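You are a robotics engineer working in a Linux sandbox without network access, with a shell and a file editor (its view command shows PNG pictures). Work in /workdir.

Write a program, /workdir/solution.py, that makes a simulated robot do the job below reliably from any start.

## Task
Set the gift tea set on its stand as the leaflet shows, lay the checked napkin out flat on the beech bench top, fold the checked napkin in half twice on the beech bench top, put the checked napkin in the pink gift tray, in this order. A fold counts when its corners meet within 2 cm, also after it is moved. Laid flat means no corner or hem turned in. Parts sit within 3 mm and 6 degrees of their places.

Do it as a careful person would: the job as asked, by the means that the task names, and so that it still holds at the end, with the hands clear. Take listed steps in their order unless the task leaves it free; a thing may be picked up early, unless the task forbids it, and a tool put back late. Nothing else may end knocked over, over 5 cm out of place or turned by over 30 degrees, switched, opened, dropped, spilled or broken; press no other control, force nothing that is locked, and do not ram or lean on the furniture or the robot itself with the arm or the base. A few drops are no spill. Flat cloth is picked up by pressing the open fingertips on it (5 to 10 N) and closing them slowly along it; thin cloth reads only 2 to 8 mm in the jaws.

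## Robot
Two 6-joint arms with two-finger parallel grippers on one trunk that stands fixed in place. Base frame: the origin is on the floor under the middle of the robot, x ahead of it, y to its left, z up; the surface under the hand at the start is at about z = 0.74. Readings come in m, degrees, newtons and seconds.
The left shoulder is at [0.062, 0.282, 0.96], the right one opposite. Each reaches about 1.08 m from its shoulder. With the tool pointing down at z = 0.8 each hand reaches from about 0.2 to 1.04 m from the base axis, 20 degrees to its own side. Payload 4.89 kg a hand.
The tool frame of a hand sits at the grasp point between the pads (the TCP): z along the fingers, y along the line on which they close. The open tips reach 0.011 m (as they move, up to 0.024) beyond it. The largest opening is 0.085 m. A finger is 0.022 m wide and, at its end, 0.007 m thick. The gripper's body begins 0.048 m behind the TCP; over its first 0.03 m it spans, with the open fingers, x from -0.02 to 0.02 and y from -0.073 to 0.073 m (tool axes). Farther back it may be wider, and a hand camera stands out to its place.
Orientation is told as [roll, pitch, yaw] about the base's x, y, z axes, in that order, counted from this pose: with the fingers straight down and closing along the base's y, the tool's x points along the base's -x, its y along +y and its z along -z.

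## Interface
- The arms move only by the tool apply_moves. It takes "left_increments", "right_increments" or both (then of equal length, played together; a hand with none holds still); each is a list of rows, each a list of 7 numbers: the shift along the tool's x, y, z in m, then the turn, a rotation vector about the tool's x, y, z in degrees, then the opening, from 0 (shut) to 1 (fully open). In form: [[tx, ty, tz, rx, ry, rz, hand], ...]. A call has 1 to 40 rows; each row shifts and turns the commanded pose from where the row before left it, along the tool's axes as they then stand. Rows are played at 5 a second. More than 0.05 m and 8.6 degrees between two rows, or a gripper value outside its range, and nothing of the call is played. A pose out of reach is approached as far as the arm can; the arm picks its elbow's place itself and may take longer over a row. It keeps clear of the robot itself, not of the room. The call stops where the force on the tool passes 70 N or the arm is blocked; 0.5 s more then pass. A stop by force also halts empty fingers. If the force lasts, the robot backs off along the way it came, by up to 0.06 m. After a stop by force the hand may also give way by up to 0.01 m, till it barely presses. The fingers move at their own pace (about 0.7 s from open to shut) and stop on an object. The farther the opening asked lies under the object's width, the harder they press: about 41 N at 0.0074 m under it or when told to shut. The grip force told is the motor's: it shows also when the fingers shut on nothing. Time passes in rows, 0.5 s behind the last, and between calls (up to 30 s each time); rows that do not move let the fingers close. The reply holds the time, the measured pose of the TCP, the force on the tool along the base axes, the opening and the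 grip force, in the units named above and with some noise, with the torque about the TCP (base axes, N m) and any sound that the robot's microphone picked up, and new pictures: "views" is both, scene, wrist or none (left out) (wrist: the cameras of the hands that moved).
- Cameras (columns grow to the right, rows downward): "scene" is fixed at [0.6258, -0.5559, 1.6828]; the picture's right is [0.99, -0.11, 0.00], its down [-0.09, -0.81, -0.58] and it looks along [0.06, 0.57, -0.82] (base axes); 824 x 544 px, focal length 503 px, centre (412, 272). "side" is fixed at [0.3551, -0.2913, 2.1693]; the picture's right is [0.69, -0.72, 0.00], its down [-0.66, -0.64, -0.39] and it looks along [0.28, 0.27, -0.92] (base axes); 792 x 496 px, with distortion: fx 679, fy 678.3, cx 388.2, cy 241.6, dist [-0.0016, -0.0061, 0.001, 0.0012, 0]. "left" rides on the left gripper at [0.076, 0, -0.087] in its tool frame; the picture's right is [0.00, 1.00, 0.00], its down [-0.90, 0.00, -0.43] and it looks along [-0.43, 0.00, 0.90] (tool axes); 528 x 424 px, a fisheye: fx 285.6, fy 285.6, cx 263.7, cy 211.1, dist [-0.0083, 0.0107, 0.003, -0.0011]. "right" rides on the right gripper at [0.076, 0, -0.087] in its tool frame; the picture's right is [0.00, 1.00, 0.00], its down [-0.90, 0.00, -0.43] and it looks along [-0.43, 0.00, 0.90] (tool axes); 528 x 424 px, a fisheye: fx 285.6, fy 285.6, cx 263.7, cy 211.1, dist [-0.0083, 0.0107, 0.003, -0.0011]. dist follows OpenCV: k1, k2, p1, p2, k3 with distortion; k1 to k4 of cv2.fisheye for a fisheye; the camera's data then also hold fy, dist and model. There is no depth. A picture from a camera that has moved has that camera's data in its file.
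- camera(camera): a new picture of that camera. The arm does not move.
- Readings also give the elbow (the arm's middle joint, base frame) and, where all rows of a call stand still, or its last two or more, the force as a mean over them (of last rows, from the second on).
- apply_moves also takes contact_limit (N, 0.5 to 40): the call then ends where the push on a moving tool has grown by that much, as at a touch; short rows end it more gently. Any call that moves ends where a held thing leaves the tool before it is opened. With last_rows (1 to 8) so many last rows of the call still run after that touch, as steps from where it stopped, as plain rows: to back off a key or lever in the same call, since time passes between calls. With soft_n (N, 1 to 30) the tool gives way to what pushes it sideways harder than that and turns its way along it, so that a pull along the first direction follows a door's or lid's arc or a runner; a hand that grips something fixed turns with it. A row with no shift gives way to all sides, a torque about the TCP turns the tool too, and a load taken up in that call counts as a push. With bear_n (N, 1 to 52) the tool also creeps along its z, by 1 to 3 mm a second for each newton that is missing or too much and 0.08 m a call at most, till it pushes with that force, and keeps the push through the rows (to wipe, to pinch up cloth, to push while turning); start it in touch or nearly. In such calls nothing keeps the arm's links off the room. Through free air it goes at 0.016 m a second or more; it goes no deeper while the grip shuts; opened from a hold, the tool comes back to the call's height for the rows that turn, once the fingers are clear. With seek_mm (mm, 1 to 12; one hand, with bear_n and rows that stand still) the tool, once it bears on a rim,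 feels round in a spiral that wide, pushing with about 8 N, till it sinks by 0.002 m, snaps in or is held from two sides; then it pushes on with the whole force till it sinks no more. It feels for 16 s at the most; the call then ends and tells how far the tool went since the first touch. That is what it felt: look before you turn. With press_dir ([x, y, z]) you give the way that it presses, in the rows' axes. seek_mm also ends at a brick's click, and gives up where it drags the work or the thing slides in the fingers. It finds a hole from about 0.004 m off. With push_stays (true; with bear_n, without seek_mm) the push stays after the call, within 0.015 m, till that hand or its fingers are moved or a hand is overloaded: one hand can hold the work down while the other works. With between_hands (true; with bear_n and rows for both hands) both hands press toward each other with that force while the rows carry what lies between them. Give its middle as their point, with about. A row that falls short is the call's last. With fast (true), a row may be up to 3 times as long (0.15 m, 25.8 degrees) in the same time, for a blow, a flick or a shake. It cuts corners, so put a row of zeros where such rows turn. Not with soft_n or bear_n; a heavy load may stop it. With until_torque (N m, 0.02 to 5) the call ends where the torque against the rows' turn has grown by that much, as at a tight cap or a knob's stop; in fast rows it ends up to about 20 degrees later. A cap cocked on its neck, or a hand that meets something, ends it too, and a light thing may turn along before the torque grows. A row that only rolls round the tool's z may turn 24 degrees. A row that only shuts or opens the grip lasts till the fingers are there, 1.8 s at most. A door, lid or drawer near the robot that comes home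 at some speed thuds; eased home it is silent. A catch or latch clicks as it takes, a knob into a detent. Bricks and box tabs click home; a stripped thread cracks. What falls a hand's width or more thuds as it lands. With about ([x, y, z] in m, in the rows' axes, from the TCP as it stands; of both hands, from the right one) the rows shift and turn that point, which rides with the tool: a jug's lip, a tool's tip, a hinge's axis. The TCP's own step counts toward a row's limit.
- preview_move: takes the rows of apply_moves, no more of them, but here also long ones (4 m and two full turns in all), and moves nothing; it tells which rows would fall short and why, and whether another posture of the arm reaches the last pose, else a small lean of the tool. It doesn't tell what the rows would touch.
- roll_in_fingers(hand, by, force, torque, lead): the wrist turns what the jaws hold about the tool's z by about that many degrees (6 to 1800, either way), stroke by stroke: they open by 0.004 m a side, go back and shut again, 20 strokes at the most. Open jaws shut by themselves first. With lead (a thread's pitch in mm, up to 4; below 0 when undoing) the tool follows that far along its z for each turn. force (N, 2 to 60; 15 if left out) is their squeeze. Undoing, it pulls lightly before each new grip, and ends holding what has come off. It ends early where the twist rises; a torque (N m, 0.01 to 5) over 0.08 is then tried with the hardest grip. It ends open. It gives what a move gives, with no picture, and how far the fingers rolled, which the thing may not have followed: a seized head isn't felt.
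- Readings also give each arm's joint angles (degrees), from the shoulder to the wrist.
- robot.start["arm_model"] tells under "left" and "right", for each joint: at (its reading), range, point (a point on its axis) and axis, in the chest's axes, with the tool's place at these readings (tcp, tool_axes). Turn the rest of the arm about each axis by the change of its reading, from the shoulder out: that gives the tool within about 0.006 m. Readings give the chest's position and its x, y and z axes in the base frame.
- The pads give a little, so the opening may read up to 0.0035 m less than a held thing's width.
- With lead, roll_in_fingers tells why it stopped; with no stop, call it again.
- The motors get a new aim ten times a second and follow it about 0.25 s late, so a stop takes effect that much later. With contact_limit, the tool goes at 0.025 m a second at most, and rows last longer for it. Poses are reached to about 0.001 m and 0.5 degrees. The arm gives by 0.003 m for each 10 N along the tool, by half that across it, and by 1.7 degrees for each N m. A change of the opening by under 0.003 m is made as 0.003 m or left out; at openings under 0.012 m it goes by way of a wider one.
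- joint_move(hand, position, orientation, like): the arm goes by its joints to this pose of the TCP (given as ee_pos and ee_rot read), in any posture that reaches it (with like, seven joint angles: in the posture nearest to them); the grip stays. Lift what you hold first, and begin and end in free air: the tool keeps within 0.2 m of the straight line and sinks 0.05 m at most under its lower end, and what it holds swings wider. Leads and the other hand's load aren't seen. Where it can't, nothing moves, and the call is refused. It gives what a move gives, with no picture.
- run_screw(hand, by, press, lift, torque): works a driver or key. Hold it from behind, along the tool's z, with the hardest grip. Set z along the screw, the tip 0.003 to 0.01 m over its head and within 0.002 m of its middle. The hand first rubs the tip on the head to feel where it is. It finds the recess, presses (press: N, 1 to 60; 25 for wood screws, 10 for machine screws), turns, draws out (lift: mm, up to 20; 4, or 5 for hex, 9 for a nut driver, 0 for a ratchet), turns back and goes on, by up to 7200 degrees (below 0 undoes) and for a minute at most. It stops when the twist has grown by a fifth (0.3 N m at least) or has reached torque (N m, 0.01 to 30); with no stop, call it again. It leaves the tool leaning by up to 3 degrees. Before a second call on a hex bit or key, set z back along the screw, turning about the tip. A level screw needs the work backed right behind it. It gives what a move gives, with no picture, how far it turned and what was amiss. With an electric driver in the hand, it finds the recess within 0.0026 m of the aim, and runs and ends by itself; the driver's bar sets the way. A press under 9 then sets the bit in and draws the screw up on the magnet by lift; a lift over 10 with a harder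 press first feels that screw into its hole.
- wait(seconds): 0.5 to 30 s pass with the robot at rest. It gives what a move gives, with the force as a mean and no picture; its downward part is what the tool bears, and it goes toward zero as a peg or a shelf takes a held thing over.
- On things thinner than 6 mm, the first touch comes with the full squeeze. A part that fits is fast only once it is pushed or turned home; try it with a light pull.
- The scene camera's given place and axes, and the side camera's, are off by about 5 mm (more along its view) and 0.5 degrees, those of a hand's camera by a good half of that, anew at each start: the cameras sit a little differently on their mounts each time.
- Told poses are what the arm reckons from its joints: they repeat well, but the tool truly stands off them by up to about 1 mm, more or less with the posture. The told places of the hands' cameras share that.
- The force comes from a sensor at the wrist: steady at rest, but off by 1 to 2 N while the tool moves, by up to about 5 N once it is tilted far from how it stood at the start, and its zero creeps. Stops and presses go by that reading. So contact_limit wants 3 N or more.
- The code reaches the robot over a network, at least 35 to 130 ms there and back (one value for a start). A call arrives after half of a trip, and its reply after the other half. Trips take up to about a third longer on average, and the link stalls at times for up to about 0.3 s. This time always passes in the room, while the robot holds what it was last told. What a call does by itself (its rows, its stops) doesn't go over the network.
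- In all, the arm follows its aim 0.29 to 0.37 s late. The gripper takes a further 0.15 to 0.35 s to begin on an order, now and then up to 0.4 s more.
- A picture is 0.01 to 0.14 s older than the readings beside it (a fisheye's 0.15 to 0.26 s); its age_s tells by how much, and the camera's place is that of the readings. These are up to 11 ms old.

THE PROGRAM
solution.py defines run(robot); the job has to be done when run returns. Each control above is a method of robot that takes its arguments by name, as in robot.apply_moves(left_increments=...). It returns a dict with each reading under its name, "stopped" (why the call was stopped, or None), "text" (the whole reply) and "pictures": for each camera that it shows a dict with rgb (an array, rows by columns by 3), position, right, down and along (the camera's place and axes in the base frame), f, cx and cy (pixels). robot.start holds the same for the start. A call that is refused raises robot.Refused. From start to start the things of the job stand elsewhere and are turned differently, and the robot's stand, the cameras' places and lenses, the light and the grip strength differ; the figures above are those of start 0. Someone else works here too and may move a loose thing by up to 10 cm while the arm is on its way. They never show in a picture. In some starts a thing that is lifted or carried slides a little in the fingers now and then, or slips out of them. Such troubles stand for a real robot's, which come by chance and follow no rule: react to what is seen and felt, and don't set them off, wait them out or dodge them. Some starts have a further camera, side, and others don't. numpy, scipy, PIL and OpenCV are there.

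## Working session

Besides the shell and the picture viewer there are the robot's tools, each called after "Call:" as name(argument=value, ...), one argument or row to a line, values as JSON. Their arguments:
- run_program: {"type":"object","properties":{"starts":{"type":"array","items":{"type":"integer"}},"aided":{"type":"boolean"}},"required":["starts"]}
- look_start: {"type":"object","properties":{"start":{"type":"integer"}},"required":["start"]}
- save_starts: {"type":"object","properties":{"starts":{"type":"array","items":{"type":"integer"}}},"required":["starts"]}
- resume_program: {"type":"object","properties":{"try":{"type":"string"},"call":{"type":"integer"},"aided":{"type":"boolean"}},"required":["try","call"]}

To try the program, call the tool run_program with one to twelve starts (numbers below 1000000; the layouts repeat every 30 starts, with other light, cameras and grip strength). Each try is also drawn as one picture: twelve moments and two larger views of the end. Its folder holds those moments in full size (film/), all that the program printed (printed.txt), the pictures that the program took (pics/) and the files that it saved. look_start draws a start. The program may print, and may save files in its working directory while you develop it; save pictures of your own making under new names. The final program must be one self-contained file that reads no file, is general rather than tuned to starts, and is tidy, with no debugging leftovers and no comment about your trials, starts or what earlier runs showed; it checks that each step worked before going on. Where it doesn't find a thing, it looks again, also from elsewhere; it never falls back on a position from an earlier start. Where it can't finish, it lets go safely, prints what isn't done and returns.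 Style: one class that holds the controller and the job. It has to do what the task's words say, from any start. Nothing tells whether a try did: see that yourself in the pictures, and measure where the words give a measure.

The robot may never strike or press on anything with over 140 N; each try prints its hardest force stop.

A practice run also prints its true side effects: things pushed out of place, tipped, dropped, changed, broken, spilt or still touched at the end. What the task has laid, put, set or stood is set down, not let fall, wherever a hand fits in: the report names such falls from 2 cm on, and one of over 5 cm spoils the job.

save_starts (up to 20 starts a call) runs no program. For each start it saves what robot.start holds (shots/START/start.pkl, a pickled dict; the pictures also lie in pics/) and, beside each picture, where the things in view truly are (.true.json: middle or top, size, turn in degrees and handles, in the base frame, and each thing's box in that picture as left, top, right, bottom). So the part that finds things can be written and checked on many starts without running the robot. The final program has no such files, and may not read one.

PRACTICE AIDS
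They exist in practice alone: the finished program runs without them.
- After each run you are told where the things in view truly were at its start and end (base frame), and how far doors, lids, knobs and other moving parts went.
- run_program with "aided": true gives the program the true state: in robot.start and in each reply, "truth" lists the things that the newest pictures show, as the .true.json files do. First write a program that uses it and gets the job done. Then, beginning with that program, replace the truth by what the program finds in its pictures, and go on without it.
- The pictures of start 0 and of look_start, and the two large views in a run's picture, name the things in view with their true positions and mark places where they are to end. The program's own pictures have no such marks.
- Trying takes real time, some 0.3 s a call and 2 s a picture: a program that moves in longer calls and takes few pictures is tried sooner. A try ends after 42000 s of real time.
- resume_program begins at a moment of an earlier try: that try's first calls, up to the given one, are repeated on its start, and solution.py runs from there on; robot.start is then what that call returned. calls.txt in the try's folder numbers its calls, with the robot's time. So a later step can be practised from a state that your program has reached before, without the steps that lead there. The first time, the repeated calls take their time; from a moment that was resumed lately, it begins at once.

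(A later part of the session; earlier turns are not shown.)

```bash
cd /workdir && cat src/f_cloth.py
```

```text
    # ------------------------------------------------------------------ seeing the napkin

    def outline(self, pictures, middle, half, cell):
        """The napkin round middle as seen from above: its border in steps of 1 mm, anticlockwise; or None."""
        image, seen, places = self.plan_view(pictures, middle - half, middle + half, cell, BENCH + 0.002)
        on_bench = (places[..., 0] > self.front) & (places[..., 1] > self.right_edge)
        mask = self.cloth_mask(image, seen & on_bench, cell)
        if not mask.any():
            return None
        cells = cv2.findContours(mask.astype(np.uint8), cv2.RETR_EXTERNAL, cv2.CHAIN_APPROX_NONE)[0][0][:, 0, ::-1]
        border = gaussian_filter1d(places[cells[:, 0], cells[:, 1]], 0.0012 / cell, axis=0, mode="wrap")
        border = border if np.cross(border, np.roll(border, -1, 0))[:, 2].sum() > 0 else border[::-1]
        way = np.r_[0, np.cumsum(np.linalg.norm(np.diff(border, axis=0), axis=1))]
        border = np.column_stack([np.interp(np.arange(0, way[-1], 0.001), way, column) for column in border.T])
        seen[[0, -1]] = seen[:, [0, -1]] = False
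        (xx, xy), (_, yy) = (np.gradient(slope) for slope in np.gradient(tones(image, 0.002 / cell)[0]))
        weave = (xx - yy + 2j * xy) ** 2 / (np.hypot(xx - yy, 2 * xy) + 1e-9)
        inner = grown(mask, -0.005 / cell)
        return {"border": border, "area": mask.sum() * cell ** 2, "middle": level(places[mask].mean(0), BENCH),
                "cut": places[mask & grown(~seen & on_bench, 3)], "inner": places[inner], "weave": weave[inner],
                "hidden": places[~seen | ~on_bench][::3]}

    def see_napkin(self, hands=("right", "left"), distance=0.44, whole=True):
        """The napkin's outline, from further viewpoints until all of it is in the pictures."""
        pictures, target, view = [], self.napkin, None
        for attempt in range(4):
            if target is not None:
                picture = self.look(hands, target, distance if attempt == 0 else 0.34, tilts=(5, 18, 30, 42))
                pictures += [picture] if picture else []
                view = self.outline(pictures, self.napkin, 0.36, 0.00125)
            if view is None and whole:
                pictures = self.overview(0.04 * attempt)
                view = self.outline(pictures, np.array([0.65, 0.0, BENCH]), 0.6, 0.002)
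            if view is not None:
                self.napkin = view["middle"]
                if len(view["cut"]) < 10 or not whole:
                    break
                target = level(view["cut"][len(view["cut"]) // 2] + self.napkin, 2 * BENCH) / 2
        if view is None:
            raise Trouble("the napkin was not found")
        return view

    @staticmethod
    def line_through(points):
        middle = points.mean(0)
        direction = np.linalg.svd(points - middle, full_matrices=False)[2][0]
        return middle, direction * np.sign(direction @ (points[-1] - points[0]))

    @staticmethod
    def crossing(a, b):
        return a[0] + a[1] * np.cross(b[0] - a[0], b[1])[2] / np.cross(a[1], b[1])[2]

    @staticmethod
    def along_checks(view, point, direction):
        """1 if the checks round the point run along the direction, -1 if they run slantwise to it."""
        weave = view["weave"][np.linalg.norm(view["inner"] - point, axis=1) < 0.02]
        return (weave.sum() * (direction[0] - 1j * direction[1]) ** 4).real / (np.abs(weave).sum() + 1e-9)

    def corners(self, view):
        """Corners of the napkin that lie free: right angles of the border whose legs follow the checks."""
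        border, found = view["border"], []
        for near, far in ((5, 26), (15, 42)):
            legs = [np.roll(border, -s * far, 0) - np.roll(border, -s * near, 0) for s in (1, -1)]
            opening = np.degrees(np.arctan2(np.cross(*legs)[:, 2], (legs[0] * legs[1]).sum(1)))
            crooked = 2 * (far - near) - 1000 * sum(np.linalg.norm(leg, axis=1) for leg in legs)
            chord = np.linalg.norm(np.roll(border, near, 0) - np.roll(border, -near, 0), axis=1)
            cost = np.abs(opening - 90) / 20 + crooked / 1.5
            candidates = np.flatnonzero(cost < 1.3)
            for i in candidates[np.argsort(cost[candidates] + 0.3 * chord[candidates] / (0.001 * near))]:
                lines = [self.line_through(border[(i + s * np.arange(near, far)) % len(border)]) for s in (1, -1)]
                point, inward = self.crossing(*lines), unit(lines[0][1] + lines[1][1])
                if any(np.linalg.norm(point - corner["point"]) < 0.025 for corner in found):
                    continue
                aligned = -self.along_checks(view, point + 0.027 * inward, inward)
                around = border[(i + np.arange(-20, 21)) % len(border)]
                tip = around[(around @ inward).argmin()]
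                hidden = len(view["hidden"]) and np.linalg.norm(view["hidden"] - tip, axis=1).min() < 0.012
                if aligned > 0.25 and not hidden:
                    found.append({"point": point, "tip": tip, "inward": inward, "hems": [line[1] for line in lines], "index": i,
                                  "quality": aligned - 0.3 * cost[i] - 20 * np.linalg.norm(point - tip)})
        return sorted(found, key=lambda corner: -corner["quality"])

    def quadrangle(self, view):
        """The four-sided figure that the border follows: its corners, how much each lacks, and the deepest bay."""
        border = view["border"]
        middle, yaw, sides = rectangle(border)
        lines, stretches = [], []
        for k in range(4):
            out, along = heading(yaw + 90 * k), heading(yaw + 90 * k + 90)
            depth, offset = sides[k % 2] / 2 - (border - middle) @ out, (border - middle) @ along
            stretch = (np.abs(offset) < sides[1 - k % 2] / 2 - 0.035) & (depth < min(sides) / 2)
            if stretch.sum() < 40:
                return None
            points = border[stretch][np.argsort(offset[stretch])]
            keep = np.ones(len(points), bool)
            for _ in range(3):
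                line = self.line_through(points[keep])
                inside = (points - line[0]) @ np.cross(UP, line[1])
                keep = inside <= max(0.002, np.median(inside))
            lines.append(line)
            stretches.append(np.column_stack([points, inside]))
        points = np.array([self.crossing(a, b) for a, b in zip(lines, lines[1:] + lines[:1])])
        lack, stretches = np.linalg.norm(border - points[:, None], axis=-1).min(1), np.vstack(stretches)
        apart = (np.linalg.norm(stretches[:, None, :3] - points, axis=-1) > 0.015 + 1.6 * lack).all(1)
        return {"points": points, "lack": lack, "bay": stretches[apart, 3].max(initial=0.0),
                "sides": np.linalg.norm(np.roll(points, -1, 0) - points, axis=1)}

    def spots(self, view):
        """Where the napkin can be pinched: its corners, then other points at which the border sticks out."""
        border, spots = view["border"], self.corners(view)
        ahead, behind = np.roll(border, -18, 0) - border, np.roll(border, 18, 0) - border
        sharpness = np.cross(ahead, behind)[:, 2] / 0.018 ** 2
        for i in np.argsort(-sharpness):
            if sharpness[i] > -0.1 and all(np.linalg.norm(border[i] - spot["tip"]) > 0.04 for spot in spots):
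                spots.append({"point": border[i], "tip": border[i], "inward": unit(np.cross(UP, ahead[i] - behind[i])),
                              "hems": [unit(ahead[i]), unit(behind[i])], "index": i, "quality": 0.3 * sharpness[i] - 1})
        return [{**spot, "gather": GATHER} for spot in spots]

    def hem_pairs(self, view, spots):
        """Pairs of spots, anticlockwise, with the border's length between them; those most likely joined by a hem first."""
        border, pairs = view["border"], []
        hemlike = [self.along_checks(view, point, unit(ahead - behind))
                   for point, ahead, behind in zip(border[::10], np.roll(border, -6, 0)[::10], np.roll(border, 6, 0)[::10])]
        for a, b in itertools.permutations(spots, 2):
            steps = (b["index"] - a["index"]) % len(border)
            if 0.15 < np.linalg.norm(a["point"] - b["point"]) < 0.315 and steps < 400:
                passed = sum(25 < (spot["index"] - a["index"]) % len(border) < steps - 25 for spot in spots if spot["quality"] > -0.4)
                rank = a["quality"] + b["quality"] - 0.009 * max(0, abs(steps - 290) - 10) - 0.3 * passed
                rank += 0.7 * np.take(hemlike, a["index"] // 10 + np.arange(2, steps // 10 - 1), mode="wrap").mean()
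                pairs.append((rank, a, b, steps / 1000))
        return sorted(pairs, key=lambda pair: -pair[0])

    # ------------------------------------------------------------------ handling the napkin

    def pinch_poses(self, spot, axes):
        """Poses above the spot, with the fingers down astride the napkin's border, and with them shut."""
        gather = spot["gather"]
        half = gather / 2 + 0.003
        down = self.touching(level(spot["tip"] + (gather - half) * spot["inward"], BENCH + 0.004), axes, 2 * half / JAWS)
        return (down[0] + 0.08 * UP, axes), down, (down[0] + (half - 0.006) * spot["inward"], axes)

    def pinch_ways(self, hand, spot, leans=(0, 20, -20)):
        """Tool axes with which that hand can pinch there; to peel off a top layer, the outer finger stands lower."""
        sides = [s * np.cross(UP, spot["inward"]) for s in (1, -1)]
        ways = [turn(sides[1], 10 * self.peeling) @ tool(side, side, lean) for lean in leans for side in sides]
        return [axes for axes in ways if all(reach(hand, *pose) for pose in self.pinch_poses(spot, axes))
                and self.clear({hand: self.pinch_poses(spot, axes)[1]}, 0.5)]

    def pinch(self, grips, exact=False):
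        """Pinches the napkin (hand -> spot, axes); the inner finger stays where it is set down.

        Unless the spots are exact, they are corrected by a look from close by."""
        self.travel({hand: self.pinch_poses(*grip)[0] for hand, grip in grips.items()}, 0.5, BENCH + 0.08)
        poses = {}
        for hand, (spot, axes) in grips.items():
            view = self.outline([self.shoot(hand)], spot["tip"], 0.07, 0.0007)
            offsets = view["border"] - spot["tip"] if view else np.ones((1, 3))
            offsets = offsets[np.linalg.norm(offsets, axis=1) < 0.025]
            outermost = offsets @ spot["inward"] + 0.4 * np.abs(offsets @ np.cross(UP, spot["inward"]))
            if len(offsets) < 10 or np.linalg.norm(offsets[outermost.argmin()]) > 0.022:
                raise Trouble("the napkin is not where it was seen")
            self.log('offset',hand,offsets[outermost.argmin()])
            poses[hand] = self.pinch_poses({**spot, "tip": spot["tip"] + offsets[outermost.argmin()] * (not exact)}, axes)
        self.move({hand: [self.to(opening=(grips[hand][0]["gather"] + 0.006) / JAWS), self.to(down[0] + 0.02 * UP), self.to(*down, rows=2)]
                   for hand, (_, down, _) in poses.items()}, 0.03)
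        rows = round(max(spot["gather"] for spot, _ in grips.values()) / 0.01)
        self.move({hand: [self.to(rows=4), self.to(self.pose(hand)[0] + shut[0] - down[0], opening=0.12, rows=rows), self.to(opening=0)]
                   for hand, (_, down, shut) in poses.items()}, bear_n=7)
        self.move({hand: [self.to(self.pose(hand)[0] + 0.015 * UP, rows=2)] for hand in grips})
        self.log('pinched',{h:self.width(h) for h in grips})
        if not all(self.holding(hand) for hand in grips):
            raise Trouble("a pinch came up empty")

    def follow(self, stations, step=0.03):
        self.move({hand: [self.to(*station[hand]) for station in stations] for hand in stations[0]}, step)

    @staticmethod
    def release(station):
        """Stations by which leaning hands lift the upper finger off the cloth and draw the lower one out from under it."""
        return [{hand: (p + 0.015 * np.sign(axes[2, 1]) * axes[:, 1] - back * unit(level(axes[:, 2])) + up * UP, axes)
                 for hand, (p, axes) in station.items()} for back, up in ((0, 0), (0.045, 0.003), (0.045, 0.045))]

    def let_go(self, station, retreat):
        """Opens the hands that stand at the station, and withdraws them to the retreat."""
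        opened, out, raised = self.release(station)
        self.move({hand: [self.to(level(station[hand][0], opened[hand][0][2]), opening=0.1), self.to(*opened[hand], 0.35, 2),
                          self.to(rows=3), self.to(*out[hand], rows=4), self.to(*raised[hand], rows=2), self.to(*retreat[hand])]
                   for hand in station})

    def put_down(self):
        """Brings whatever cloth the hands still hold back onto the bench and lets go of it there."""
        holders = [hand for hand in SIDE if self.holding(hand)]
        with contextlib.suppress(Trouble):
            if holders and max(self.pose(hand)[0][2] for hand in holders) > BENCH + 0.07:
                if len(holders) == 1:
                    self.go(OTHER[holders[0]], self.to(opening=0.4), self.to(rows=3))
                    self.park(OTHER[holders[0]])
                self.napkin = np.array([self.front + 0.2, self.lane, BENCH])
                places = {hand: self.napkin + [0.1, 0.1 * SIDE[hand] * (len(holders) - 1), 0.035] for hand in holders}
                self.move({hand: [self.to(level(places[hand], BENCH + 0.22), tool(self.pose(hand)[1][:, 0])),
                                  self.to(places[hand])] for hand in holders}, 0.03)
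        for hand in SIDE:
            with contextlib.suppress(Trouble):
                if self.opening[hand] < 0.3 or self.pose(hand)[0][2] < BENCH + 0.06:
                    self.go(hand, self.to(self.pose(hand)[0] + 0.01 * UP), self.to(opening=max(0.4, self.opening[hand])),
                            self.to(rows=3), self.to(self.pose(hand)[0] + 0.06 * UP, rows=3))

    def spread_stations(self, sides, gap, style):
        """Stations of both hands as they hang the napkin before the bench's edge and draw it onto the top."""
        hang_bearing, hang_lean, diagonal, lean = style

        def station(x, z, share):
            poses = {}
            for hand, side in sides.items():
                s, roll = SIDE[hand], diagonal * share
                axes = tool(side * heading(s * (90 + roll)), heading(s * (hang_bearing + share * (diagonal - hang_bearing))),
                            hang_lean + share * (lean - hang_lean))
                poses[hand] = self.touching(np.array([self.front + x, self.lane + s * gap / 2, BENCH + z]), axes)
            return poses

        return [station(*step) for step in ((0.12, 0.31, 0), (-0.05, 0.31, 0), (-0.05, 0.2, 0), (0.03, 0.17, 0), (0.14, 0.1, 0.3),
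                                            (0.24, 0.035, 0.75), (0.305, 0.008, 1), (0.325, 0.005, 1))]

    def plan_spread(self, grips, hems):
        """How to spread the napkin from these pinches, with the hems that lead from each to the other; or None."""
        sides = {hand: -np.sign(grips[hand][1][:, 0] @ hems[hand]) for hand in SIDE}
        poses = {hand: self.pinch_poses(*grip)[2] for hand, grip in grips.items()}
        tips = {hand: p + TIP * axes[:, 2] for hand, (p, axes) in poses.items()}
        across, middle = level(tips["left"] - tips["right"]), (tips["left"] + tips["right"]) / 2
        gap = min(np.linalg.norm(across), 0.22)
        middle = np.array([np.clip(middle[0], self.front + 0.12, self.front + 0.3), self.lane - 0.02, BENCH + 0.22])
        rise = [{hand: (p + 0.04 * UP, axes) for hand, (p, axes) in poses.items()}, {}]
        for hand, side in sides.items():
            out = SIDE[hand] * unit(across)
            rise[1][hand] = self.touching(middle + out * gap / 2, tool(side * out, out, 20))
        if not self.free(poses) or not self.carriable(rise):
            return None
        for end, hang in itertools.product(((45, 45), (30, 42), (45, 32), (15, 35), (60, 35)), ((90, 30), (45, 35), (10, 30))):
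            stations = self.spread_stations(sides, 0.25, hang + end)
            if self.clear(stations[-1]) and self.carriable(rise[1:] + stations + self.release(stations[-1]) + stations[4:5]):
                return sides, rise, hang + end, gap
        return None

    def spread(self, sides, rise, style, gap):
        """With the napkin in both hands: pulls it straight between them and lays it out."""
        self.follow(rise + self.spread_stations(sides, gap, style)[:1], 0.04)
        pulls = []
        for gap in (gap, *np.arange(gap + 0.01, 0.272, 0.008)):
            self.follow(self.spread_stations(sides, gap, style)[:1])
            self.move({hand: [self.to(rows=4)] for hand in SIDE})
            pulls.append((self.force("right") - self.force("left"))[1] / 2)
            if pulls[-1] - np.median(pulls) > 1.0:
                break
        self.log('gap',gap,np.array(pulls),style,sides)
        stations = self.spread_stations(sides, gap - 0.004, style)
        self.follow(stations[1:3], 0.035)
        self.follow(stations[3:], 0.025)
        self.let_go(stations[-1], stations[4])
        self.napkin = np.array([self.front + 0.2, self.lane, BENCH])

    def spread_by_pair(self, pairs, crosswise):
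        """Spreads the napkin from the ends of a hem that lies straight. False if there is none in reach.

        A hem that lies across the bench is preferred if crosswise, else one that runs away from the robot."""
        choices = []
        for rank, a, b, length in pairs:
            if np.linalg.norm(a["point"] - b["point"]) > max(0.88 * length, 0.22) and rank > pairs[0][0] - 0.9:
                for ends in (((a, 0), (b, 1)), ((b, 1), (a, 0))):
                    across = unit(ends[0][0]["point"] - ends[1][0]["point"])[1]
                    bonus = 0.15 * (ends[0][0] is a) + (0.2 if crosswise else -0.8) * abs(across) + 0.1 * across
                    choices += [(rank + bonus, dict(zip(SIDE, ends)))] * int(across > -0.4)
        for rank, ends in sorted(choices, key=lambda choice: -choice[0])[:10]:
            for both in itertools.product(*(self.pinch_ways(hand, ends[hand][0]) for hand in SIDE)):
                grips = {hand: (ends[hand][0], axes) for hand, axes in zip(SIDE, both)}
                plan = self.plan_spread(grips, {hand: spot["hems"][leg] for hand, (spot, leg) in ends.items()})
                if plan:
                    self.log('pair',rank,[(c['tip'],round(c['quality'],2)) for c,_ in ends.values()])
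                    self.pinch(grips)
                    self.spread(*plan)
                    return True
        return False

    def draw_out(self, leads, view):
        """The right hand draws the napkin along the bench by one of these corners (spot, hem) and keeps hold of it."""
        self.park("left")
        for (spot, hem), x, bearing in itertools.product(leads, (0.17, 0.24), (90, 60, 120)):
            goal = np.array([self.front + x, max(self.lane - 0.15, self.right_edge + 0.12), BENCH])
            twist = Rotation.from_rotvec(swing(hem, heading(bearing))).as_matrix()
            moved = {**spot, "tip": goal, "inward": twist @ spot["inward"]}
            taut = np.linalg.norm(view["border"] - goal, axis=1).max() > 0.31
            path = [(0.12, 0.06)] if taut else [(0.27, 0.25), (0.27, 0.38), (0.2, 0.24), (0.09, 0.09)]
            for axes in self.pinch_ways("right", spot):
                above, _, shut = self.pinch_poses(spot, axes)
                end = tool(twist @ axes[:, 0])
                stations = [(shut[0] + 0.05 * UP, axes), *(self.touching(goal + [0, y, z], end) for y, z in path),
                            (self.pinch_poses(moved, end)[2][0] + 0.012 * UP, end)]
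                stations = [{"right": pose} for pose in stations]
                if self.carriable(stations) and self.route({"right": above}, BENCH + 0.08):
                    self.log('draw',spot['tip'],spot['quality'],taut,bearing)
                    self.pinch({"right": (spot, axes)})
                    self.follow(stations, 0.03)
                    self.napkin = goal + [0, 0.17, 0]
                    return (moved, end), twist @ hem
        raise Trouble("the napkin is out of reach")

    def spread_by_second(self, grip, hem):
        """With one corner in the right hand: the left takes the corner that trails behind it, and both spread the napkin."""
        held, choices = grip[0]["tip"] + grip[0]["gather"] * grip[0]["inward"], []
        for spot in self.spots(self.see_napkin(["left"], 0.38, whole=False)):
            chord = level(held - spot["point"])
            leg = min(spot["hems"], key=lambda leg: angle(leg, chord))
            if 0.17 < np.linalg.norm(chord) < 0.31:
                choices.append((spot["quality"] - 10 * abs(np.linalg.norm(chord) - 0.27) - angle(leg, chord) / 60, spot, leg))
        for rank, spot, leg in sorted(choices, key=lambda choice: -choice[0])[:4]:
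            for axes in self.pinch_ways("left", spot):
                plan = self.plan_spread({"left": (spot, axes), "right": grip}, {"left": leg, "right": hem})
                if plan and self.route({"left": self.pinch_poses(spot, axes)[0]}, BENCH + 0.08):
                    self.log('second',rank,spot['tip'],spot['quality'])
                    self.pinch({"left": (spot, axes)})
                    self.spread(*plan)
                    return
        raise Trouble("no second corner is in reach")

    def settle(self, corner, inward, turned=0.0, height=0.005):
        """Strokes a curled corner outward with the open fingers, then bends its crease back with half a pinch."""
        opening, ways = 0.034 / JAWS, []
        for hand, side, lean in itertools.product(SIDE, (1, -1), (0, 20, -20)):
            axes = tool(side * np.cross(UP, inward), np.cross(UP, inward), lean)
            poses = [self.touching(level(corner + (0.017 + d) * inward, BENCH + z), axes, opening)
                     for d, z in ((0.03 + 2 * turned, 0.04), (0.03 + 2 * turned, height), (0.01, height))]
            if all(reach(hand, *pose) for pose in poses) and self.clear({hand: poses[2]}, opening):
                ways.append((self.effort(hand, poses[0]) + 5 * abs(lean), hand, poses))
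        if not ways:
            raise Trouble("a corner of the napkin is out of reach")
        _, hand, poses = min(ways, key=lambda way: way[0])
        self.travel({hand: poses[0]}, opening, BENCH + 0.05)
        self.go(hand, self.to(*poses[1], rows=3), self.to(*poses[2]), step=0.008)
        self.go(hand, self.to(rows=5), self.to(self.pose(hand)[0] + 0.0055 * inward, opening=opening - 0.011 / JAWS, rows=2),
                self.to(rows=3), bear_n=7)
        self.go(hand, self.to(self.pose(hand)[0] + 0.04 * UP, rows=4))

    def settle_corners(self, shape, which):
        points = shape["points"]
        for i in which:
            self.settle(points[i], self.corner_of(points, i)["inward"], min(shape["lack"][i], 0.04))

    @staticmethod
    def corner_of(points, i):
        return {"tip": points[i], "gather": GATHER, "inward": unit(unit(points[i - 1] - points[i]) + unit(points[(i + 1) % 4] - points[i]))}

    def lay_out(self, attempts=24):
        """Gets the napkin to lie flat, and returns its four corners."""
        strokes, stalled, best, lack = 0, 0, 0.0, 1.0
        for attempt in range(attempts):
            try:
                view = self.see_napkin()
                shape, slack = self.quadrangle(view), 0.0005 * attempt
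                self.log('area',round(view['area']/0.09,3),shape and (shape['lack'],round(shape['bay'],4),shape['sides']))
                if (shape and shape["bay"] < 0.008 + slack and np.abs(shape["sides"] - NAPKIN).max() < 0.011 + slack
                        and shape["lack"].max() < 0.042):
                    curled = shape["lack"] > 0.014 + slack * (strokes > 1)
                    if strokes == 0:
                        curled |= shape["points"][:, 0] > shape["points"][:, 0].mean()
                    if not curled.any():
                        return shape["points"]
                    if strokes == 0 or strokes < 3 and shape["lack"].max() < max(0.022, lack - 0.005):
                        strokes, lack = strokes + 1, shape["lack"].max()
                        self.settle_corners(shape, np.flatnonzero(curled))
                        continue
                strokes, stalled, best = 0, 0 if view["area"] > best else stalled + 1, max(best, 1.1 * view["area"])
                spots, crumpled = self.spots(view), view["area"] < 0.06
                self.peeling = crumpled and stalled % 2 == 1
                pairs = self.hem_pairs(view, spots)
                likely = [pair for pair in pairs if not crumpled or pair[0] > 0.1 + 0.5 * stalled]
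                if not self.spread_by_pair(likely, crumpled or stalled % 2 == 0):
                    leads = [min((a, a["hems"][0]), (b, b["hems"][1]), key=lambda lead: lead[0]["tip"][1]) for rank, a, b, _ in pairs[:3] if rank > -0.3]
                    leads += [(spot, hem) for spot in spots for hem in spot["hems"]]
                    self.spread_by_second(*self.draw_out(leads[stalled % 4:], view))
            except Trouble as trouble:
                self.log('TROUBLE',trouble)
                self.put_down()
            finally:
                self.peeling = False
        raise Trouble("the napkin could not be laid flat")

    def make_room(self):
        """Chooses the strip of bench for the napkin and slides the tray out of it."""
        ends = [place[0][1] - np.abs(turn(UP, place[1])[1, :2]) @ size[:2] for place, size in ((self.stand, STAND), (self.board, BOARD))]
        self.lane = min(ends[0] - 0.235, ends[1] - 0.22, 0.0)
        self.park("left")
        self.slide_tray(np.array([self.front + 0.565, self.right_edge + 0.135, BENCH]), 0.0)
```

```bash
cd /workdir && cat src/g_fold.py src/h_job.py dev/m7.py dev/m8.py mk.sh dev/v.sh
```

```text
    # ------------------------------------------------------------------ folding the napkin

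    def fold_arc(self, hand, spot, axes, target, end):
        """Poses that carry a pinched corner over in an arc; the part in the fingers unrolls onto the target."""
        a, b = spot["tip"] + spot["gather"] * spot["inward"], self.landing(target)
        arc = np.radians(np.linspace(0, 180, 9)[1:])
        turned = between(hand, self.pinch_poses(spot, axes)[2], self.touching(b, end), np.minimum(arc / 2.7, 1))
        return [self.touching(level(a + (b - a) * (1 - np.cos(t)) / 2, BENCH + 0.008 + 0.32 * np.linalg.norm(b - a) * np.sin(t)), pose[1])
                for t, pose in zip(arc, turned)]

    @staticmethod
    def landing(target):
        return level(target["tip"] + (target["gather"] - 0.004) * target["inward"], BENCH + 0.008)

    def landing_ways(self, hand, target, outer):
        """Costs and poses of a hand that leans out over the target corner with that finger (1 or -1) below."""
        out = -target["inward"]
        ways = [(2 * (45 - lean) + abs(tilt), self.touching(self.landing(target), turn(out, tilt) @ tool(outer * np.cross(UP, out), out, lean)))
                for lean in (45, 32, 20) for tilt in (0, 15, -15, 30, -30)]
        return [(cost, pose) for cost, pose in ways
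                if all(reach(hand, *station[hand]) and self.clear(station) for station in [{hand: pose}, *self.release({hand: pose})])]

    def holding_ways(self, hand, spot, inner, leans):
        """Costs, pinch axes and the poses in which the hand then holds the corner, leaning out by one of these leans."""
        held, ways = level(spot["tip"] + spot["gather"] * spot["inward"], BENCH + 0.012), []
        for axes in self.pinch_ways(hand, spot, (0, 15, -15, 30, -30)):
            for lean, veer in itertools.product(leans, (0, 45, -45)):
                pose = self.touching(held, turn(np.cross(spot["inward"], UP) @ turn(UP, veer), lean) @ axes)
                if inner * axes[:, 1] @ spot["inward"] > 0 and (lean or not veer) and reach(hand, *pose) and self.clear({hand: pose}):
                    ways.append((4 * angle(axes[:, 2], -UP) + lean + abs(veer) / 9, pose, axes))
        return ways

    def plan_fold(self, points, doubled):
        """Cost, grips and stations that carry the first two corners over onto the opposite ones; or None.

        On the doubled napkin the first hand takes the fold's end and leans out to make room for the second, whose
        wide pinch catches both loose corners. Each pinch draws the napkin a little toward itself."""
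        gathers, drags = ((0.03, 0.05), (0.008, 0, 0.013, 0.013)) if doubled else ((GATHER, GATHER), (0, 0, 0.005, 0.005))
        drawn = points + np.outer(drags, unit(points[0] - points[3]))
        moves = [[{**self.corner_of(points, i), "tip": drawn[i], "gather": gather} for i in ends] for ends, gather in zip(((1, 2), (0, 3)), gathers)]
        plans = []
        for hands, fingers in itertools.product(itertools.permutations(SIDE), itertools.product((1, -1), repeat=2)):
            starts = [self.holding_ways(hand, move[0], finger, leans)
                      for hand, move, finger, leans in zip(hands, moves, fingers, ((25, 35, 45) if doubled else (0,), (0,)))]
            ends = [self.landing_ways(hand, move[1], finger) for hand, move, finger in zip(hands, moves, fingers)]
            starts, ends = (sorted(((a[0] + b[0], dict(zip(hands, (a[1], b[1]))), a[2:] + b[2:]) for a, b in itertools.product(*ways)),
                                   key=lambda pair: pair[0]) for ways in (starts, ends))
            starts = itertools.islice((pair for pair in starts if self.free(pair[1])), 6)
            ends = itertools.islice((pair for pair in ends if all(map(self.free, [pair[1], *self.release(pair[1])]))), 5)
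            plans += [(a[0] + b[0], hands, a[1], a[2], b[1]) for a, b in itertools.product(starts, ends)]
        for cost, hands, start, axes, end in sorted(plans, key=lambda plan: plan[0]):
            grips = {hand: (move[0], way) for hand, move, way in zip(hands, moves, axes)}
            arcs = [self.fold_arc(hand, spot, start[hand][1], target, end[hand][1]) for hand, (spot, target) in zip(hands, moves)]
            stations = [start, *(dict(zip(hands, pair)) for pair in zip(*arcs))]
            above = {**start, hands[1]: self.aloft(self.pinch_poses(*grips[hands[1]])[0], BENCH + 0.08)}
            if (all(abs(turns(hand, start[hand], end[hand])[1]) < 150 for hand in SIDE)
                    and self.carriable([above, *stations, *self.release(stations[-1]), stations[4]])):
                self.log('plan',gathers,round(cost),[(h,round(angle(A[:,2],-UP)),round(angle(start[h][1][:,2],-UP)),round(angle(end[h][1][:,2],-UP))) for h,(spot,A) in grips.items()])
                return cost, grips, stations
        return None

    def fold(self, grips, stations, doubled):
        for hands in [[hand] for hand in grips] if doubled else [grips]:
            self.pinch({hand: grips[hand] for hand in hands}, exact=True)
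            self.move({hand: [self.to(*stations[0][hand])] for hand in hands}, degrees=6)
            self.nap('pinch')
        self.follow(stations[1:], 0.02)
        self.let_go(stations[-1], stations[4])

    def see_folded(self, sides, slack):
        """The folded napkin's figure, the edge with the first fold first; it must have about these sides."""
        shape = self.quadrangle(self.see_napkin())
        if shape:
            first = np.argmax((shape["points"] + np.roll(shape["points"], -1, 0)) @ self.spine)
            shape.update({key: np.roll(shape[key], -first, 0) for key in ("points", "lack", "sides")})
        self.log('folded',shape and (shape['sides'],shape['lack'],round(shape['bay'],4)))
        if not shape or np.abs(shape["sides"] - NAPKIN * np.tile(sides, 2)).max() > slack:
            raise Trouble("the napkin's edges do not meet")
        return shape

    @staticmethod
    def right_first(points):
        """Corners of the once folded napkin (the fold's ends first) in the order for folding its right end to the left."""
        return points[[2, 1, 0, 3] if points[1, 1] < points[0, 1] else [3, 0, 1, 2]]

    def fold_first(self):
        """Lays the napkin out and folds it in half, toward the robot or away from it."""
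        points, options = self.lay_out(), []
        self.log('flat',points); self.frame=None; self.nap('flat')
        for corners in sorted((np.roll(points, -edge, 0) for edge in range(4)), key=lambda c: (c[0] - c[3])[0])[::3]:
            halved = np.vstack([(corners[:2] + corners[:1:-1]) / 2, corners[2:]])
            plan = self.plan_fold(corners, False)
            after = plan and self.plan_fold(self.right_first(halved), True)
            options += [(plan[0] + after[0], *plan[1:], halved)] if after else []
        if not options:
            raise Trouble("the arms do not reach for the folds")
        _, grips, stations, halved = min(options, key=lambda option: option[0])
        self.fold(grips, stations, False)
        self.nap('released')
        self.napkin, self.spine = halved.mean(0), unit(halved[0] - halved[3])

    def fold_second(self):
        """Folds the right end of the once folded napkin onto the left one."""
        self.settle_corners(self.see_folded((1, 0.5), 0.03), (2, 3))
        points = self.right_first(self.see_folded((1, 0.5), 0.013)["points"])
        plan = self.plan_fold(points, True)
        if plan is None:
            raise Trouble("the arms do not reach for the second fold")
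        self.frame=(points[3],unit(points[3]-points[0]),unit(points[2]-points[3])); self.nap('before')
        self.fold(*plan[1:], True)
        self.nap('released2')
        self.napkin = (points.mean(0) + points[2:].mean(0)) / 2
        self.look(['right'],self.napkin,0.22,(90,135,45),tilts=(35,25,15))
        for which in VARIANT.get('strokes','K'):
            points = self.see_folded((0.5, 0.5), 0.03)["points"]
            stack = 2 + points[2:, 1].argmax() if which=='K' else points[:2, 1].argmax()
            self.settle(points[stack], self.corner_of(points, stack)["inward"], 0.016, 0.007)
            self.nap('smoothed')
        self.look(['right'],self.napkin,0.22,(90,135,45),tilts=(35,25,15))

    def apex(self):
        """The corner of the twice folded napkin in which both folds meet."""
        points = self.see_folded((0.5, 0.5), 0.02)["points"]
        return self.corner_of(points, points[:2, 1].argmin())

    def fetch_tray(self, corner):
        """Slides the tray round so that one of its corners faces this corner of the napkin."""
        def margin(place):
            rim = place[0] + np.array([heading(place[1] + 45 + 90 * k) for k in range(4)]) * TRAY[0] * np.sqrt(2)
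            rim = np.linspace(rim, np.roll(rim, 1, 0), 9).reshape(-1, 3) + TRAY[2] * UP
            return min(place[0][0] - self.front - 0.1, place[0][1] - self.right_edge - 0.1, self.leaflet_gap(rim).min() - 0.025)

        natural = bearing_of(-corner["inward"])
        bearings = sorted(np.arange(-140, -19, 5), key=lambda bearing: abs(bearing - natural))
        place = max(((level(corner["tip"] + 0.19 * heading(b), BENCH), b % 90 - 45) for b in bearings), key=lambda p: min(margin(p), 0))
        self.park("left")
        self.slide_tray(*place)

    def load_tray(self, corner):
        """Pinches the corner in which both folds meet, and draws the napkin by it over the tray's wall into the tray."""
        ahead = max((heading(self.tray[1] + 45 + 90 * k) for k in range(4)), key=lambda way: way @ (self.tray[0] - corner["tip"]))
        twist = Rotation.from_rotvec(swing(-corner["inward"], ahead)).as_matrix()
        for axes in self.pinch_ways("right", corner):
            shut = self.pinch_poses(corner, axes)[2]
            stations = [{"right": pose} for pose in ((shut[0] + 0.03 * UP, axes), *(
                self.touching(self.tray[0] + way * ahead + z * UP, twist @ axes)
                for way, z in ((-0.16, 0.06), (-0.04, 0.06), (0.03, 0.03), (0.075, 0.012))))]
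            if self.carriable(stations):
                break
        else:
            raise Trouble("the arm does not reach from the napkin to the tray")
        self.pinch({"right": (corner, axes)}, exact=True)
        self.nap('pinched')
        self.follow(stations, 0.012)
        self.nap('drawn')
        self.go("right", self.to(stations[-1]["right"][0] + 0.008 * ahead, opening=0.25, rows=3), self.to(rows=3))
        self.go("right", self.to(self.pose("right")[0] + 0.06 * UP, rows=5))
        self.napkin = self.tray[0]

    def in_tray(self):
        """Whether all of the napkin lies within the tray's walls."""
        border = self.see_napkin()["border"]
        self.see_tray()
        self.log('in tray',box_gap(border, self.tray, TRAY).max(), np.abs((border - self.tray[0]) @ turn(UP, self.tray[1]))[:, :2].max())
        return np.abs((border - self.tray[0]) @ turn(UP, self.tray[1]))[:, :2].max() < TRAY[0]

    def put_in_tray(self):
        self.fetch_tray(self.apex())
        self.load_tray(self.apex())
        self.nap('loaded')
        self.see_folded((0.5, 0.5), 0.02)
        if not self.in_tray():
            raise Trouble("the napkin does not lie in the tray")

    # ------------------------------------------------------------------ the job

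    def pack_napkin(self):
        """Folds the napkin and puts it into the tray. A step that fails is repeated once; then all is begun anew."""
        steps, done, failures = (self.make_room, self.fold_first, self.fold_second, self.put_in_tray), 0, []
        while done < len(steps):
            try:
                steps[done]()
                done += 1
            except Trouble as trouble:
                self.log('TROUBLE step',done,trouble)
                self.put_down()
                if len(failures) == 10:
                    raise
                failures.append(done)
                done = 0 if failures[-2:] == [done, done] else done
def main(j):
    V=globals().get('VARIANT',{})
    if not STATE:
        P=j.survey()
        if V.get('tea',1): j.take_stock(P); j.set_tea()
    j.tag='cloth'
    j.pack_napkin(); j.park('left')
    j.slide_tray(*j.tray_home,walls=(270,90,180)); j.nap('end')
    if V.get('tea',1): j.tag=''; j.heap=j.heap[:0]; j.set_tea()
    j.park('left','right')
def main(j):
    V=VARIANT; j.tag='cloth'
    if j.spine is None: j.spine=heading(V['spine'])
    for name in V['steps']: getattr(j,name)()
    if V.get('home'): j.park('left'); j.slide_tray(*j.tray_home,walls=(270,90,180)); j.nap('end')
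cat src/[a-y]_*.py dev/log.py dev/$1.py > solution.py
python3 dev/state.py $2 $3 >> solution.py
python3 -m py_compile solution.py
# usage: sh dev/v.sh xN RUN CALL 'variant'
sh mk.sh $1 $2 $3; echo "VARIANT=$4" >> solution.py; python3 -m py_compile solution.py
```

```bash
cd /workdir && cat src/e_tray.py src/c_scene.py dev/log.py dev/state.py dev/rm.py
```

```text
    # ------------------------------------------------------------------ the tray

    @staticmethod
    def touching(point, axes, opening=0.0):
        """Pose with the middle of the fingertips over the point and the lower fingertip at its height."""
        tips = gripper_points(opening, 1)[:18] @ axes[2]
        return level(point - tip_reach(opening) * axes[:, 2], point[2] - tips.min()), axes

    def clear(self, poses, opening=0.2, tray=True):
        """Whether the grippers at these poses keep off the tea set, the board, the leaflet and the tray."""
        boxes = [(self.stand, (*STAND[:2], 0.085), 0.015), (self.board, BOARD, 0.005)] + [(self.tray, TRAY, 0.006)] * tray
        for p, axes in poses.values():
            points = p + gripper_points(opening, 0.02) @ axes.T
            if (self.leaflet_gap(points) < 0.01).any() or any(box_gap(points, *box[:2]).min() < box[2] for box in boxes):
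                return False
        return True

    def see_tray(self):
        picture = self.look(["right"], self.tray[0], 0.36, (180, 135, 225, 90, 270), (10, 25, 40))
        found = (self.find_tray([picture]) if picture else None) or self.find_tray(self.overview())
        if found is None:
            raise Trouble("the tray was not found")
        self.tray = found[0], self.tray[1] + (found[1] - self.tray[1] + 45) % 90 - 45

    def slide_tray(self, middle, yaw, walls=(180, 270, 90)):
        """Takes the tray by one of these walls and slides it to that place; notes where it stood when first taken."""
        for _ in range(5):
            self.see_tray()
            if np.linalg.norm(self.tray[0] - middle) < 0.018 and abs(yaw - self.tray[1]) < 8:
                return
            for wall, side in itertools.product(walls, (-90, 90)):
                start, end = (self.touching(c + (TRAY[0] - 0.003) * heading(a + wall) + 0.011 * UP, tool(heading(a + wall + side)))
                              for c, a in (self.tray, (middle, yaw)))
                stations = [{"right": pose} for pose in (self.aloft(start, BENCH + 0.05), start, end)]
                if self.carriable(stations) and self.clear(stations[1], 0.4, tray=False):
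                    break
            else:
                raise Trouble("the tray is out of reach")
            self.travel(stations[0], 0.4)
            if not self.go("right", self.to(*start), step=0.005, contact_limit=4):
                self.go("right", self.to(opening=0.1, rows=4), self.to(opening=0.02), self.to(rows=3))
                self.log('tray grip',self.width('right'),self.reading['right_gripper_force'])
                if self.reading["right_gripper_force"] > 3:
                    self.tray_home, self.tray = self.tray_home or self.tray, (middle, yaw)
                    with contextlib.suppress(Trouble):
                        self.go("right", self.to(*end), step=0.015, degrees=4)
                self.go("right", self.to(opening=0.25), self.to(rows=3))
            self.go("right", self.to(self.pose("right")[0] + 0.04 * UP), step=0.02)
        raise Trouble("the tray could not be moved to its place")

    def carriable(self, stations):
        """Whether the way is free and the tools roll the short way round on it."""
        return self.passable([stations[0], *stations]) and all(
            abs(turns(hand, a[hand], b[hand])[1]) < 175 for a, b in zip(stations, stations[1:]) for hand in b)

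    # ------------------------------------------------------------------ the bench and what is on it

    def overview(self, shift=0.0):
        """Four pictures that cover the near part of the bench."""
        pictures = []
        for x, tilt in ((0.43, 0), (0.76, 20)):
            targets = {"left": np.array([x, 0.33 + shift, BENCH]), "right": np.array([x, -0.22 + shift, BENCH])}
            self.travel({hand: self.viewpoint(targets[hand], 0.42, 180, tilt) for hand in SIDE}, 1.0)
            pictures += [self.shoot(hand) for hand in SIDE]
        return pictures

    def balance_colours(self, pictures):
        """Scales each camera's colours so that the beech comes out grey."""
        for hand in SIDE:
            own = [picture for picture in pictures if picture["hand"] == hand]
            image, seen, _ = self.plan_view(own, (0.46, 0.2 * SIDE[hand] - 0.15), (0.85, 0.2 * SIDE[hand] + 0.4), 0.005)
            ratios = np.log((image[seen] + 1) / (image[seen][:, 1:2] + 1))
            warm = ratios[:, 2] < np.median(ratios[:, 2]) + 0.1
            gains = np.exp(-np.median(ratios[warm], 0)).astype(np.float32)
            self.balance[hand] = self.balance[hand] * gains
            for picture in own:
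                picture["rgb"] = picture["rgb"] * gains

    def survey(self):
        for shift in SHIFTS:
            pictures = self.overview(shift)
            self.balance_colours(pictures)
            for hand in SIDE:
                self.calibrate([picture for picture in pictures if picture["hand"] == hand])
            if self.read_bench(pictures):
                return pictures
        raise Trouble("the bench, the stand or the tray was not found")

    def read_bench(self, pictures):
        cell = 0.003
        image, seen, places = self.plan_view(pictures, (0.2, -0.7), (1.1, 0.8), cell)
        blue, green, _ = tones(image)
        xs, ys = places[:, 0, 0], places[0, :, 1]
        self.front = self.bench_edge(xs, np.where(seen, blue, 0.5)[:, (ys > -0.3) & (ys < 0.55)])
        self.right_edge = self.bench_edge(ys, np.where(seen, blue, 0.5)[(xs > self.front) & (xs < self.front + 0.45)].T)
        on_bench = seen & (places[..., 0] > self.front) & (places[..., 1] > self.right_edge)
        cloth = self.cloth_mask(image, on_bench, cell)
        self.napkin = places[cloth].mean(0) if cloth.any() else None
        self.heap = np.insert(places[::4, ::4][cloth[::4, ::4]] + 0.005 * UP, 3, 0.012, axis=1)
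        paper = on_bench & ~grown(cloth, 3) & (blue > 0.3) & (green > -0.12) & (places[..., 0] > self.front + 0.36)
        paper &= (places[..., 1] > self.right_edge + 0.2) & (places[..., 1] < self.right_edge + 1.1)
        for blob in blobs(grown(grown(paper, -2), 2), 0.01 / cell ** 2)[:1]:
            self.leaflet = self.foot_line(places[blob])
        self.tray = self.find_tray(pictures)
        self.stand = self.find_stand(pictures)
        self.board = self.find_board(pictures) if self.stand else None
        return None not in (self.tray, self.stand, self.board)

    @staticmethod
    def bench_edge(positions, blue):
        """The position in its first half at which a blueness map drops most steeply from the floor's tone to the beech's."""
        profile = np.clip(np.percentile(blue, 35, axis=1), -0.1, 0.6)
        drop = gaussian_filter1d((profile[:-6] - profile[6:]) * (profile[6:] < 0.15), 1.5)[:len(profile) // 2]
        return positions[3 + drop.argmax()] + 0.009

    @staticmethod
    def foot_line(points):
        """Middle, backward direction and half length of the edge on which the leaflet stands."""
        hull = cv2.approxPolyDP(cv2.convexHull(points[:, :2].astype(np.float32)), 0.004, True)[:, 0]
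        edges = [(level(a, BENCH), level(b, BENCH)) for a, b in zip(hull, np.roll(hull, -1, 0))]
        a, b = max(edges, key=lambda e: (e[0][1] - e[1][1]) - 0.7 * abs(e[0][0] - e[1][0]))
        length = np.linalg.norm(b - a)
        return (a + b) / 2, np.cross(UP, unit(b - a)), max(length / 2, 0.42 - length / 2)

    def find_tray(self, pictures):
        cell = 0.002
        image, seen, places = self.plan_view(pictures, (0.2, -0.7), (1.2, 0.3), cell, BENCH + TRAY[2])
        pink = grown(grown(seen & (tones(image)[1] < -0.11), 2), -2)
        for blob in blobs(pink, 0.004 / cell ** 2)[:2]:
            middle, yaw, sides = rectangle(places[blob])
            if np.abs(sides - 2 * TRAY[0]).max() < 0.025:
                ray = min((middle - picture["position"] for picture in pictures), key=np.linalg.norm)
                for axis, side in zip((heading(yaw), heading(yaw + 90)), sides):
                    middle += axis * np.clip(ray @ axis / 0.15, -1, 1) * (side / 2 - TRAY[0])
                return middle, (yaw + 45) % 90 - 45
        return None

    @staticmethod
    def match(maps, pattern, places, reach_out, yaws):
        """Place (middle, yaw) and score of the best fit of pattern(x, y, yaw), one layer for each map."""
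        cell = places[1, 0, 0] - places[0, 0, 0]
        n = int(reach_out / cell)
        x, y = np.mgrid[-n:n + 1, -n:n + 1] * cell
        best = (-np.inf, None)
        for yaw in yaws:
            c, s, _ = heading(yaw)
            layers = pattern(c * x + s * y, c * y - s * x, yaw)
            score = sum(cv2.filter2D(m.astype(np.float32), -1, layer.astype(np.float32), borderType=cv2.BORDER_CONSTANT)
                        for m, layer in zip(maps, layers))
            i = np.unravel_index(score.argmax(), score.shape)
            if score[i] > best[0]:
                best = (score[i], (level(places[i], BENCH), float(yaw)))
        return best

    def find_stand(self, pictures):
        """The stand is a pale sheet with five dark seats."""
        image, seen, places = self.plan_view(pictures, (self.front, -0.2), (self.front + 0.45, 0.75), 0.003, BENCH + STAND[2])
        blue, green, bright = tones(image, 1.2)
        dark = np.clip(cv2.morphologyEx(bright, cv2.MORPH_BLACKHAT, np.ones((17, 17))) / 0.5, 0, 1) * seen
        pale = np.clip(blue / 0.25, 0, 1) * (blue < 0.9) * (green > -0.12) * seen

        def pattern(x, y, _):
            seat = np.any([np.hypot(x - u, y - v) < r - 0.002 for (u, v), r in zip(SEATS, SEAT_RADII)], 0)
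            sheet = (np.abs(x) < STAND[0]) & (np.abs(y) < STAND[1])
            around = (np.abs(x) < STAND[0] + 0.012) & (np.abs(y) < STAND[1] + 0.012) & ~sheet
            return seat / seat.sum() - (sheet & ~seat) / (sheet & ~seat).sum(), 0.5 * (sheet / sheet.sum() - around / around.sum())

        score, place = self.match((dark, pale), pattern, places, 0.135, np.arange(0, 360, 3))
        self.scores = [score]
        return place if score > 0.45 else None

    def find_board(self, pictures):
        """The board has the bench's colour, so it is found by the shade outside its four edges."""
        rises = 0
        for picture in pictures:
            image, seen, places = self.plan_view([picture], (self.front + 0.1, -0.1), (self.front + 0.5, 0.7), 0.002, BENCH + BOARD[2])
            blue, green, bright = tones(image, 0.6)
            wood = grown(seen, -3) & grown((blue < 0.3) & (np.abs(green) < 0.1), -2) & (box_gap(places, self.stand, STAND) > 0.008)
            slopes = [cv2.blur(slope * wood, size) for slope, size in zip(np.gradient(bright), ((5, 1), (1, 5)))]
            rises = np.maximum(rises, [np.clip((sign * slope - 0.015) / 0.06, 0, 1) for slope in slopes for sign in (1, -1)])

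        def pattern(x, y, _):
            def edge(across, along, length):
                weight = (np.exp(-(across / 0.0025) ** 2) - 0.25 * np.exp(-((across - 0.01) / 0.005) ** 2)) * (np.abs(along) < length)
                return weight / weight[weight > 0].sum()
            return [edge(BOARD[1] - sign * y, x, BOARD[0]) for sign in (1, -1)] + [edge(BOARD[0] + sign * x, y, BOARD[1]) for sign in (1, -1)]

        score, place = self.match(rises, pattern, places, 0.14, np.arange(66, 115, 1.5))
        self.scores.append(score)
        return place if score > 0.6 else None

    @staticmethod
    def cloth_mask(image, where, cell):
        """The napkin: what is paler than beech close to blue checks."""
        blue, green, _ = tones(image, 0.7)
        bluer = cv2.morphologyEx(blue, cv2.MORPH_TOPHAT, np.ones((2 * int(0.008 / cell) + 1,) * 2))
        checks = grown(where & (blue > 0.68) & (bluer > 0.15) & (green > -0.15), 0.013 / cell)
        mask = where & checks & (blue > 0.27) & (green > -0.15)
        found = blobs(grown(grown(mask, 1), -1), 0.0012 / cell ** 2)
        if not found:
            return np.zeros_like(where)
        outlines, _ = cv2.findContours(found[0].astype(np.uint8), cv2.RETR_EXTERNAL, cv2.CHAIN_APPROX_NONE)
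        return cv2.fillPoly(np.zeros(mask.shape, np.uint8), outlines, 1) > 0


import pickle, time, traceback, base64, sys
class Proxy:
    def __init__(s,robot,job): s.r=robot; s.j=job; s.n=0; s.start=robot.start; s.Refused=robot.Refused; s.states={}
    def __getattr__(s,name):
        f=getattr(s.r,name)
        def call(**k):
            s.states[s.n]=pickle.dumps({a:v for a,v in s.j.__dict__.items() if a not in('robot','reading','shots','truth','seen_truth','lines')})
            r=f(**k); s.n+=1; return r
        return call
class Dev(TeaSetJob):
    def __init__(self, robot):
        super().__init__(Proxy(robot,self)); self.shots=[]; self.tag=''; self.truth={}; self.note(robot.start); self.lines=open('log.txt','w')
        if STATE:
            n,st=pickle.loads(base64.b64decode(STATE)); self.__dict__.update(st); self.robot.n=n
            if 'left_ee_pos' not in self.reading: self.reading=robot.wait(seconds=0.5); self.robot.n+=1
            self.opening={h:float(min(1,self.width(h)/JAWS)) if self.width(h)>0.004 else 0.0 for h in SIDE}
    def note(self,r):
        T={}
        for t in r.get('truth') or []: T.setdefault(t['name'],[]).append(t)
        for k,v in T.items():
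            if k!='gift teacup' or len(v)>=len(self.truth.get(k,[])): self.truth[k]=v
        self.seen_truth=T
    def log(self,*a):
        with np.printoptions(precision=4,suppress=True,legacy='1.25'): print(self.reading['time_s'],'#%d'%self.robot.n,' '.join(str(x) for x in a).replace('array','').replace('\n',''),file=self.lines,flush=True)
    def shoot(self,hand):
        r=self.robot.camera(camera=hand); self.note(r); raw=dict(r['pictures'][hand])
        self.shots.append(dict(hand=hand,raw={**raw,'rgb':cv2.imencode('.png',raw['rgb'])[1]},tag=self.tag,truth=self.seen_truth,mount=self.mount[hand],balance=self.balance[hand],call=self.robot.n,reading={k:v for k,v in self.reading.items() if k not in('pictures','truth','text','arm_model')}))
        f=sys._getframe(1); names=[]
        while f and len(names)<4: names.append(f.f_code.co_name); f=f.f_back
        self.shots[-1]['by']=names
        nap=self.seen_truth.get('checked napkin')
        self.log('shot',len(self.shots)-1,hand,'/'.join(names[:3]),([[round(1000*o[0]),round(1000*o[1]),round(1000*o[2]-740)] for o in nap[0]['own_corners']],nap[0]['lies_open']) if nap and self.tag=='cloth' else '')
        return self.develop(hand,raw)
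    def told(self,kind,pose):
        c=pose[0]+pose[1]@{'pot':[0.0041,0,0.0235],'lid':[0,0,0.013],'cup':[0.0017,0,0.0115]}[kind]
        out='at %s tilt %.1f yaw %.1f'%((1000*c).round(1),angle(pose[1][:,2],UP),bearing_of(pose[1][:,0]))
        T=self.seen_truth.get({'pot':'gift teapot','lid':'coiled teapot lid','cup':'gift teacup'}[kind])
        if T:
            t=min(T,key=lambda t:np.linalg.norm(t['centre']-c)); out+=' ERR %s true tilt %d yaw %d'%((1000*(c-t['centre'])).round(1),t['tilt'],t['yaw'])
        return out
    def nap(self,label):
        self.note(self.robot.camera(camera='scene')); nap=self.seen_truth.get('checked napkin')
        if nap:
            C=np.array(nap[0]['own_corners']); D=sorted(round(1000*np.linalg.norm(a-b)) for a,b in itertools.combinations(C,2))
            self.log('NAP',label,[[round(1000*o[0]),round(1000*o[1]),round(1000*o[2]-740)] for o in C],D,nap[0]['lies_open'])
            if getattr(self,'frame',None):
                o,u,v=self.frame; o=C.mean(0) if label in('pinched','drawn','loaded','end') else o
                self.log('REL',label,' '.join('%d,%d,%d'%(1000*(c-o)@u,1000*(c-o)@v,1000*c[2]-740) for c in C),'max',max([d for d in D if d<100] or [0]),'top',round(1000*nap[0]['top_z']-740))
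    def finish(self):
        self.robot.states[self.robot.n]=pickle.dumps({a:v for a,v in self.__dict__.items() if a not in('robot','reading','shots','truth','seen_truth','lines')})
        pickle.dump(self.shots,open('shots.pkl','wb')); pickle.dump(self.robot.states,open('states.pkl','wb'))
def run(robot):
    j=Dev(robot)
    try: main(j)
    except Exception as e: print(repr(e)[:200]); j.log(traceback.format_exc())
    j.finish()
import sys,os,pickle,base64
if len(sys.argv)<3: print('STATE=None'); sys.exit()
run,n=sys.argv[1],int(sys.argv[2])
f=f'/workdir/runs/{run}/states.pkl'
if os.path.exists(f): st=pickle.loads(pickle.load(open(f,'rb'))[n])
else:
    exec(open('/workdir/dev/off.py').read())
    j,P=shots(run); j.balance_colours(P[:4]); [j.calibrate([p for p in P[:4] if p['hand']==h]) for h in SIDE]; j.read_bench(P[:4])
    j.slide_tray=lambda m,y: setattr(j,'tray',(m,y)); j.make_room(); j.tag='cloth'; j.napkin=np.array([j.front+0.2,j.lane,BENCH])
    st={a:v for a,v in j.__dict__.items() if a not in('robot','reading','slide_tray')}
print('STATE=%r'%base64.b64encode(pickle.dumps((n,st))).decode())
# one line a start: greatest corner distance at each stage, and troubles after the first flat
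import sys,glob,re,ast,itertools,numpy as np
for run in sys.argv[1:]:
  for d in sorted(glob.glob(f'/workdir/runs/{run}_start*')):
    o=[]; on=False
    for l in open(d+'/log.txt'):
        m=re.search(r'NAP (\w+) (\[\[.*\]\]) (\[.*\])',l)
        if m:
            on=True; D=ast.literal_eval(m[3])
            if m[1]=='flat': o.append('| F')
            elif m[1] in('released','before'): o.append(m[1][0]+str(D[1]))
            elif m[1] not in('pinch','pinched','drawn'): o.append(m[1][:3]+str(D[-1]))
        elif on and 'TROUBLE step' in l: o.append('!'+'_'.join(l.split('TROUBLE step ')[1].split()[:5]))
        elif 'Traceback' in l: o.append('TB '+l.strip()[-50:])
    print(d.split('/')[-1],' '.join(o)[:420])
```

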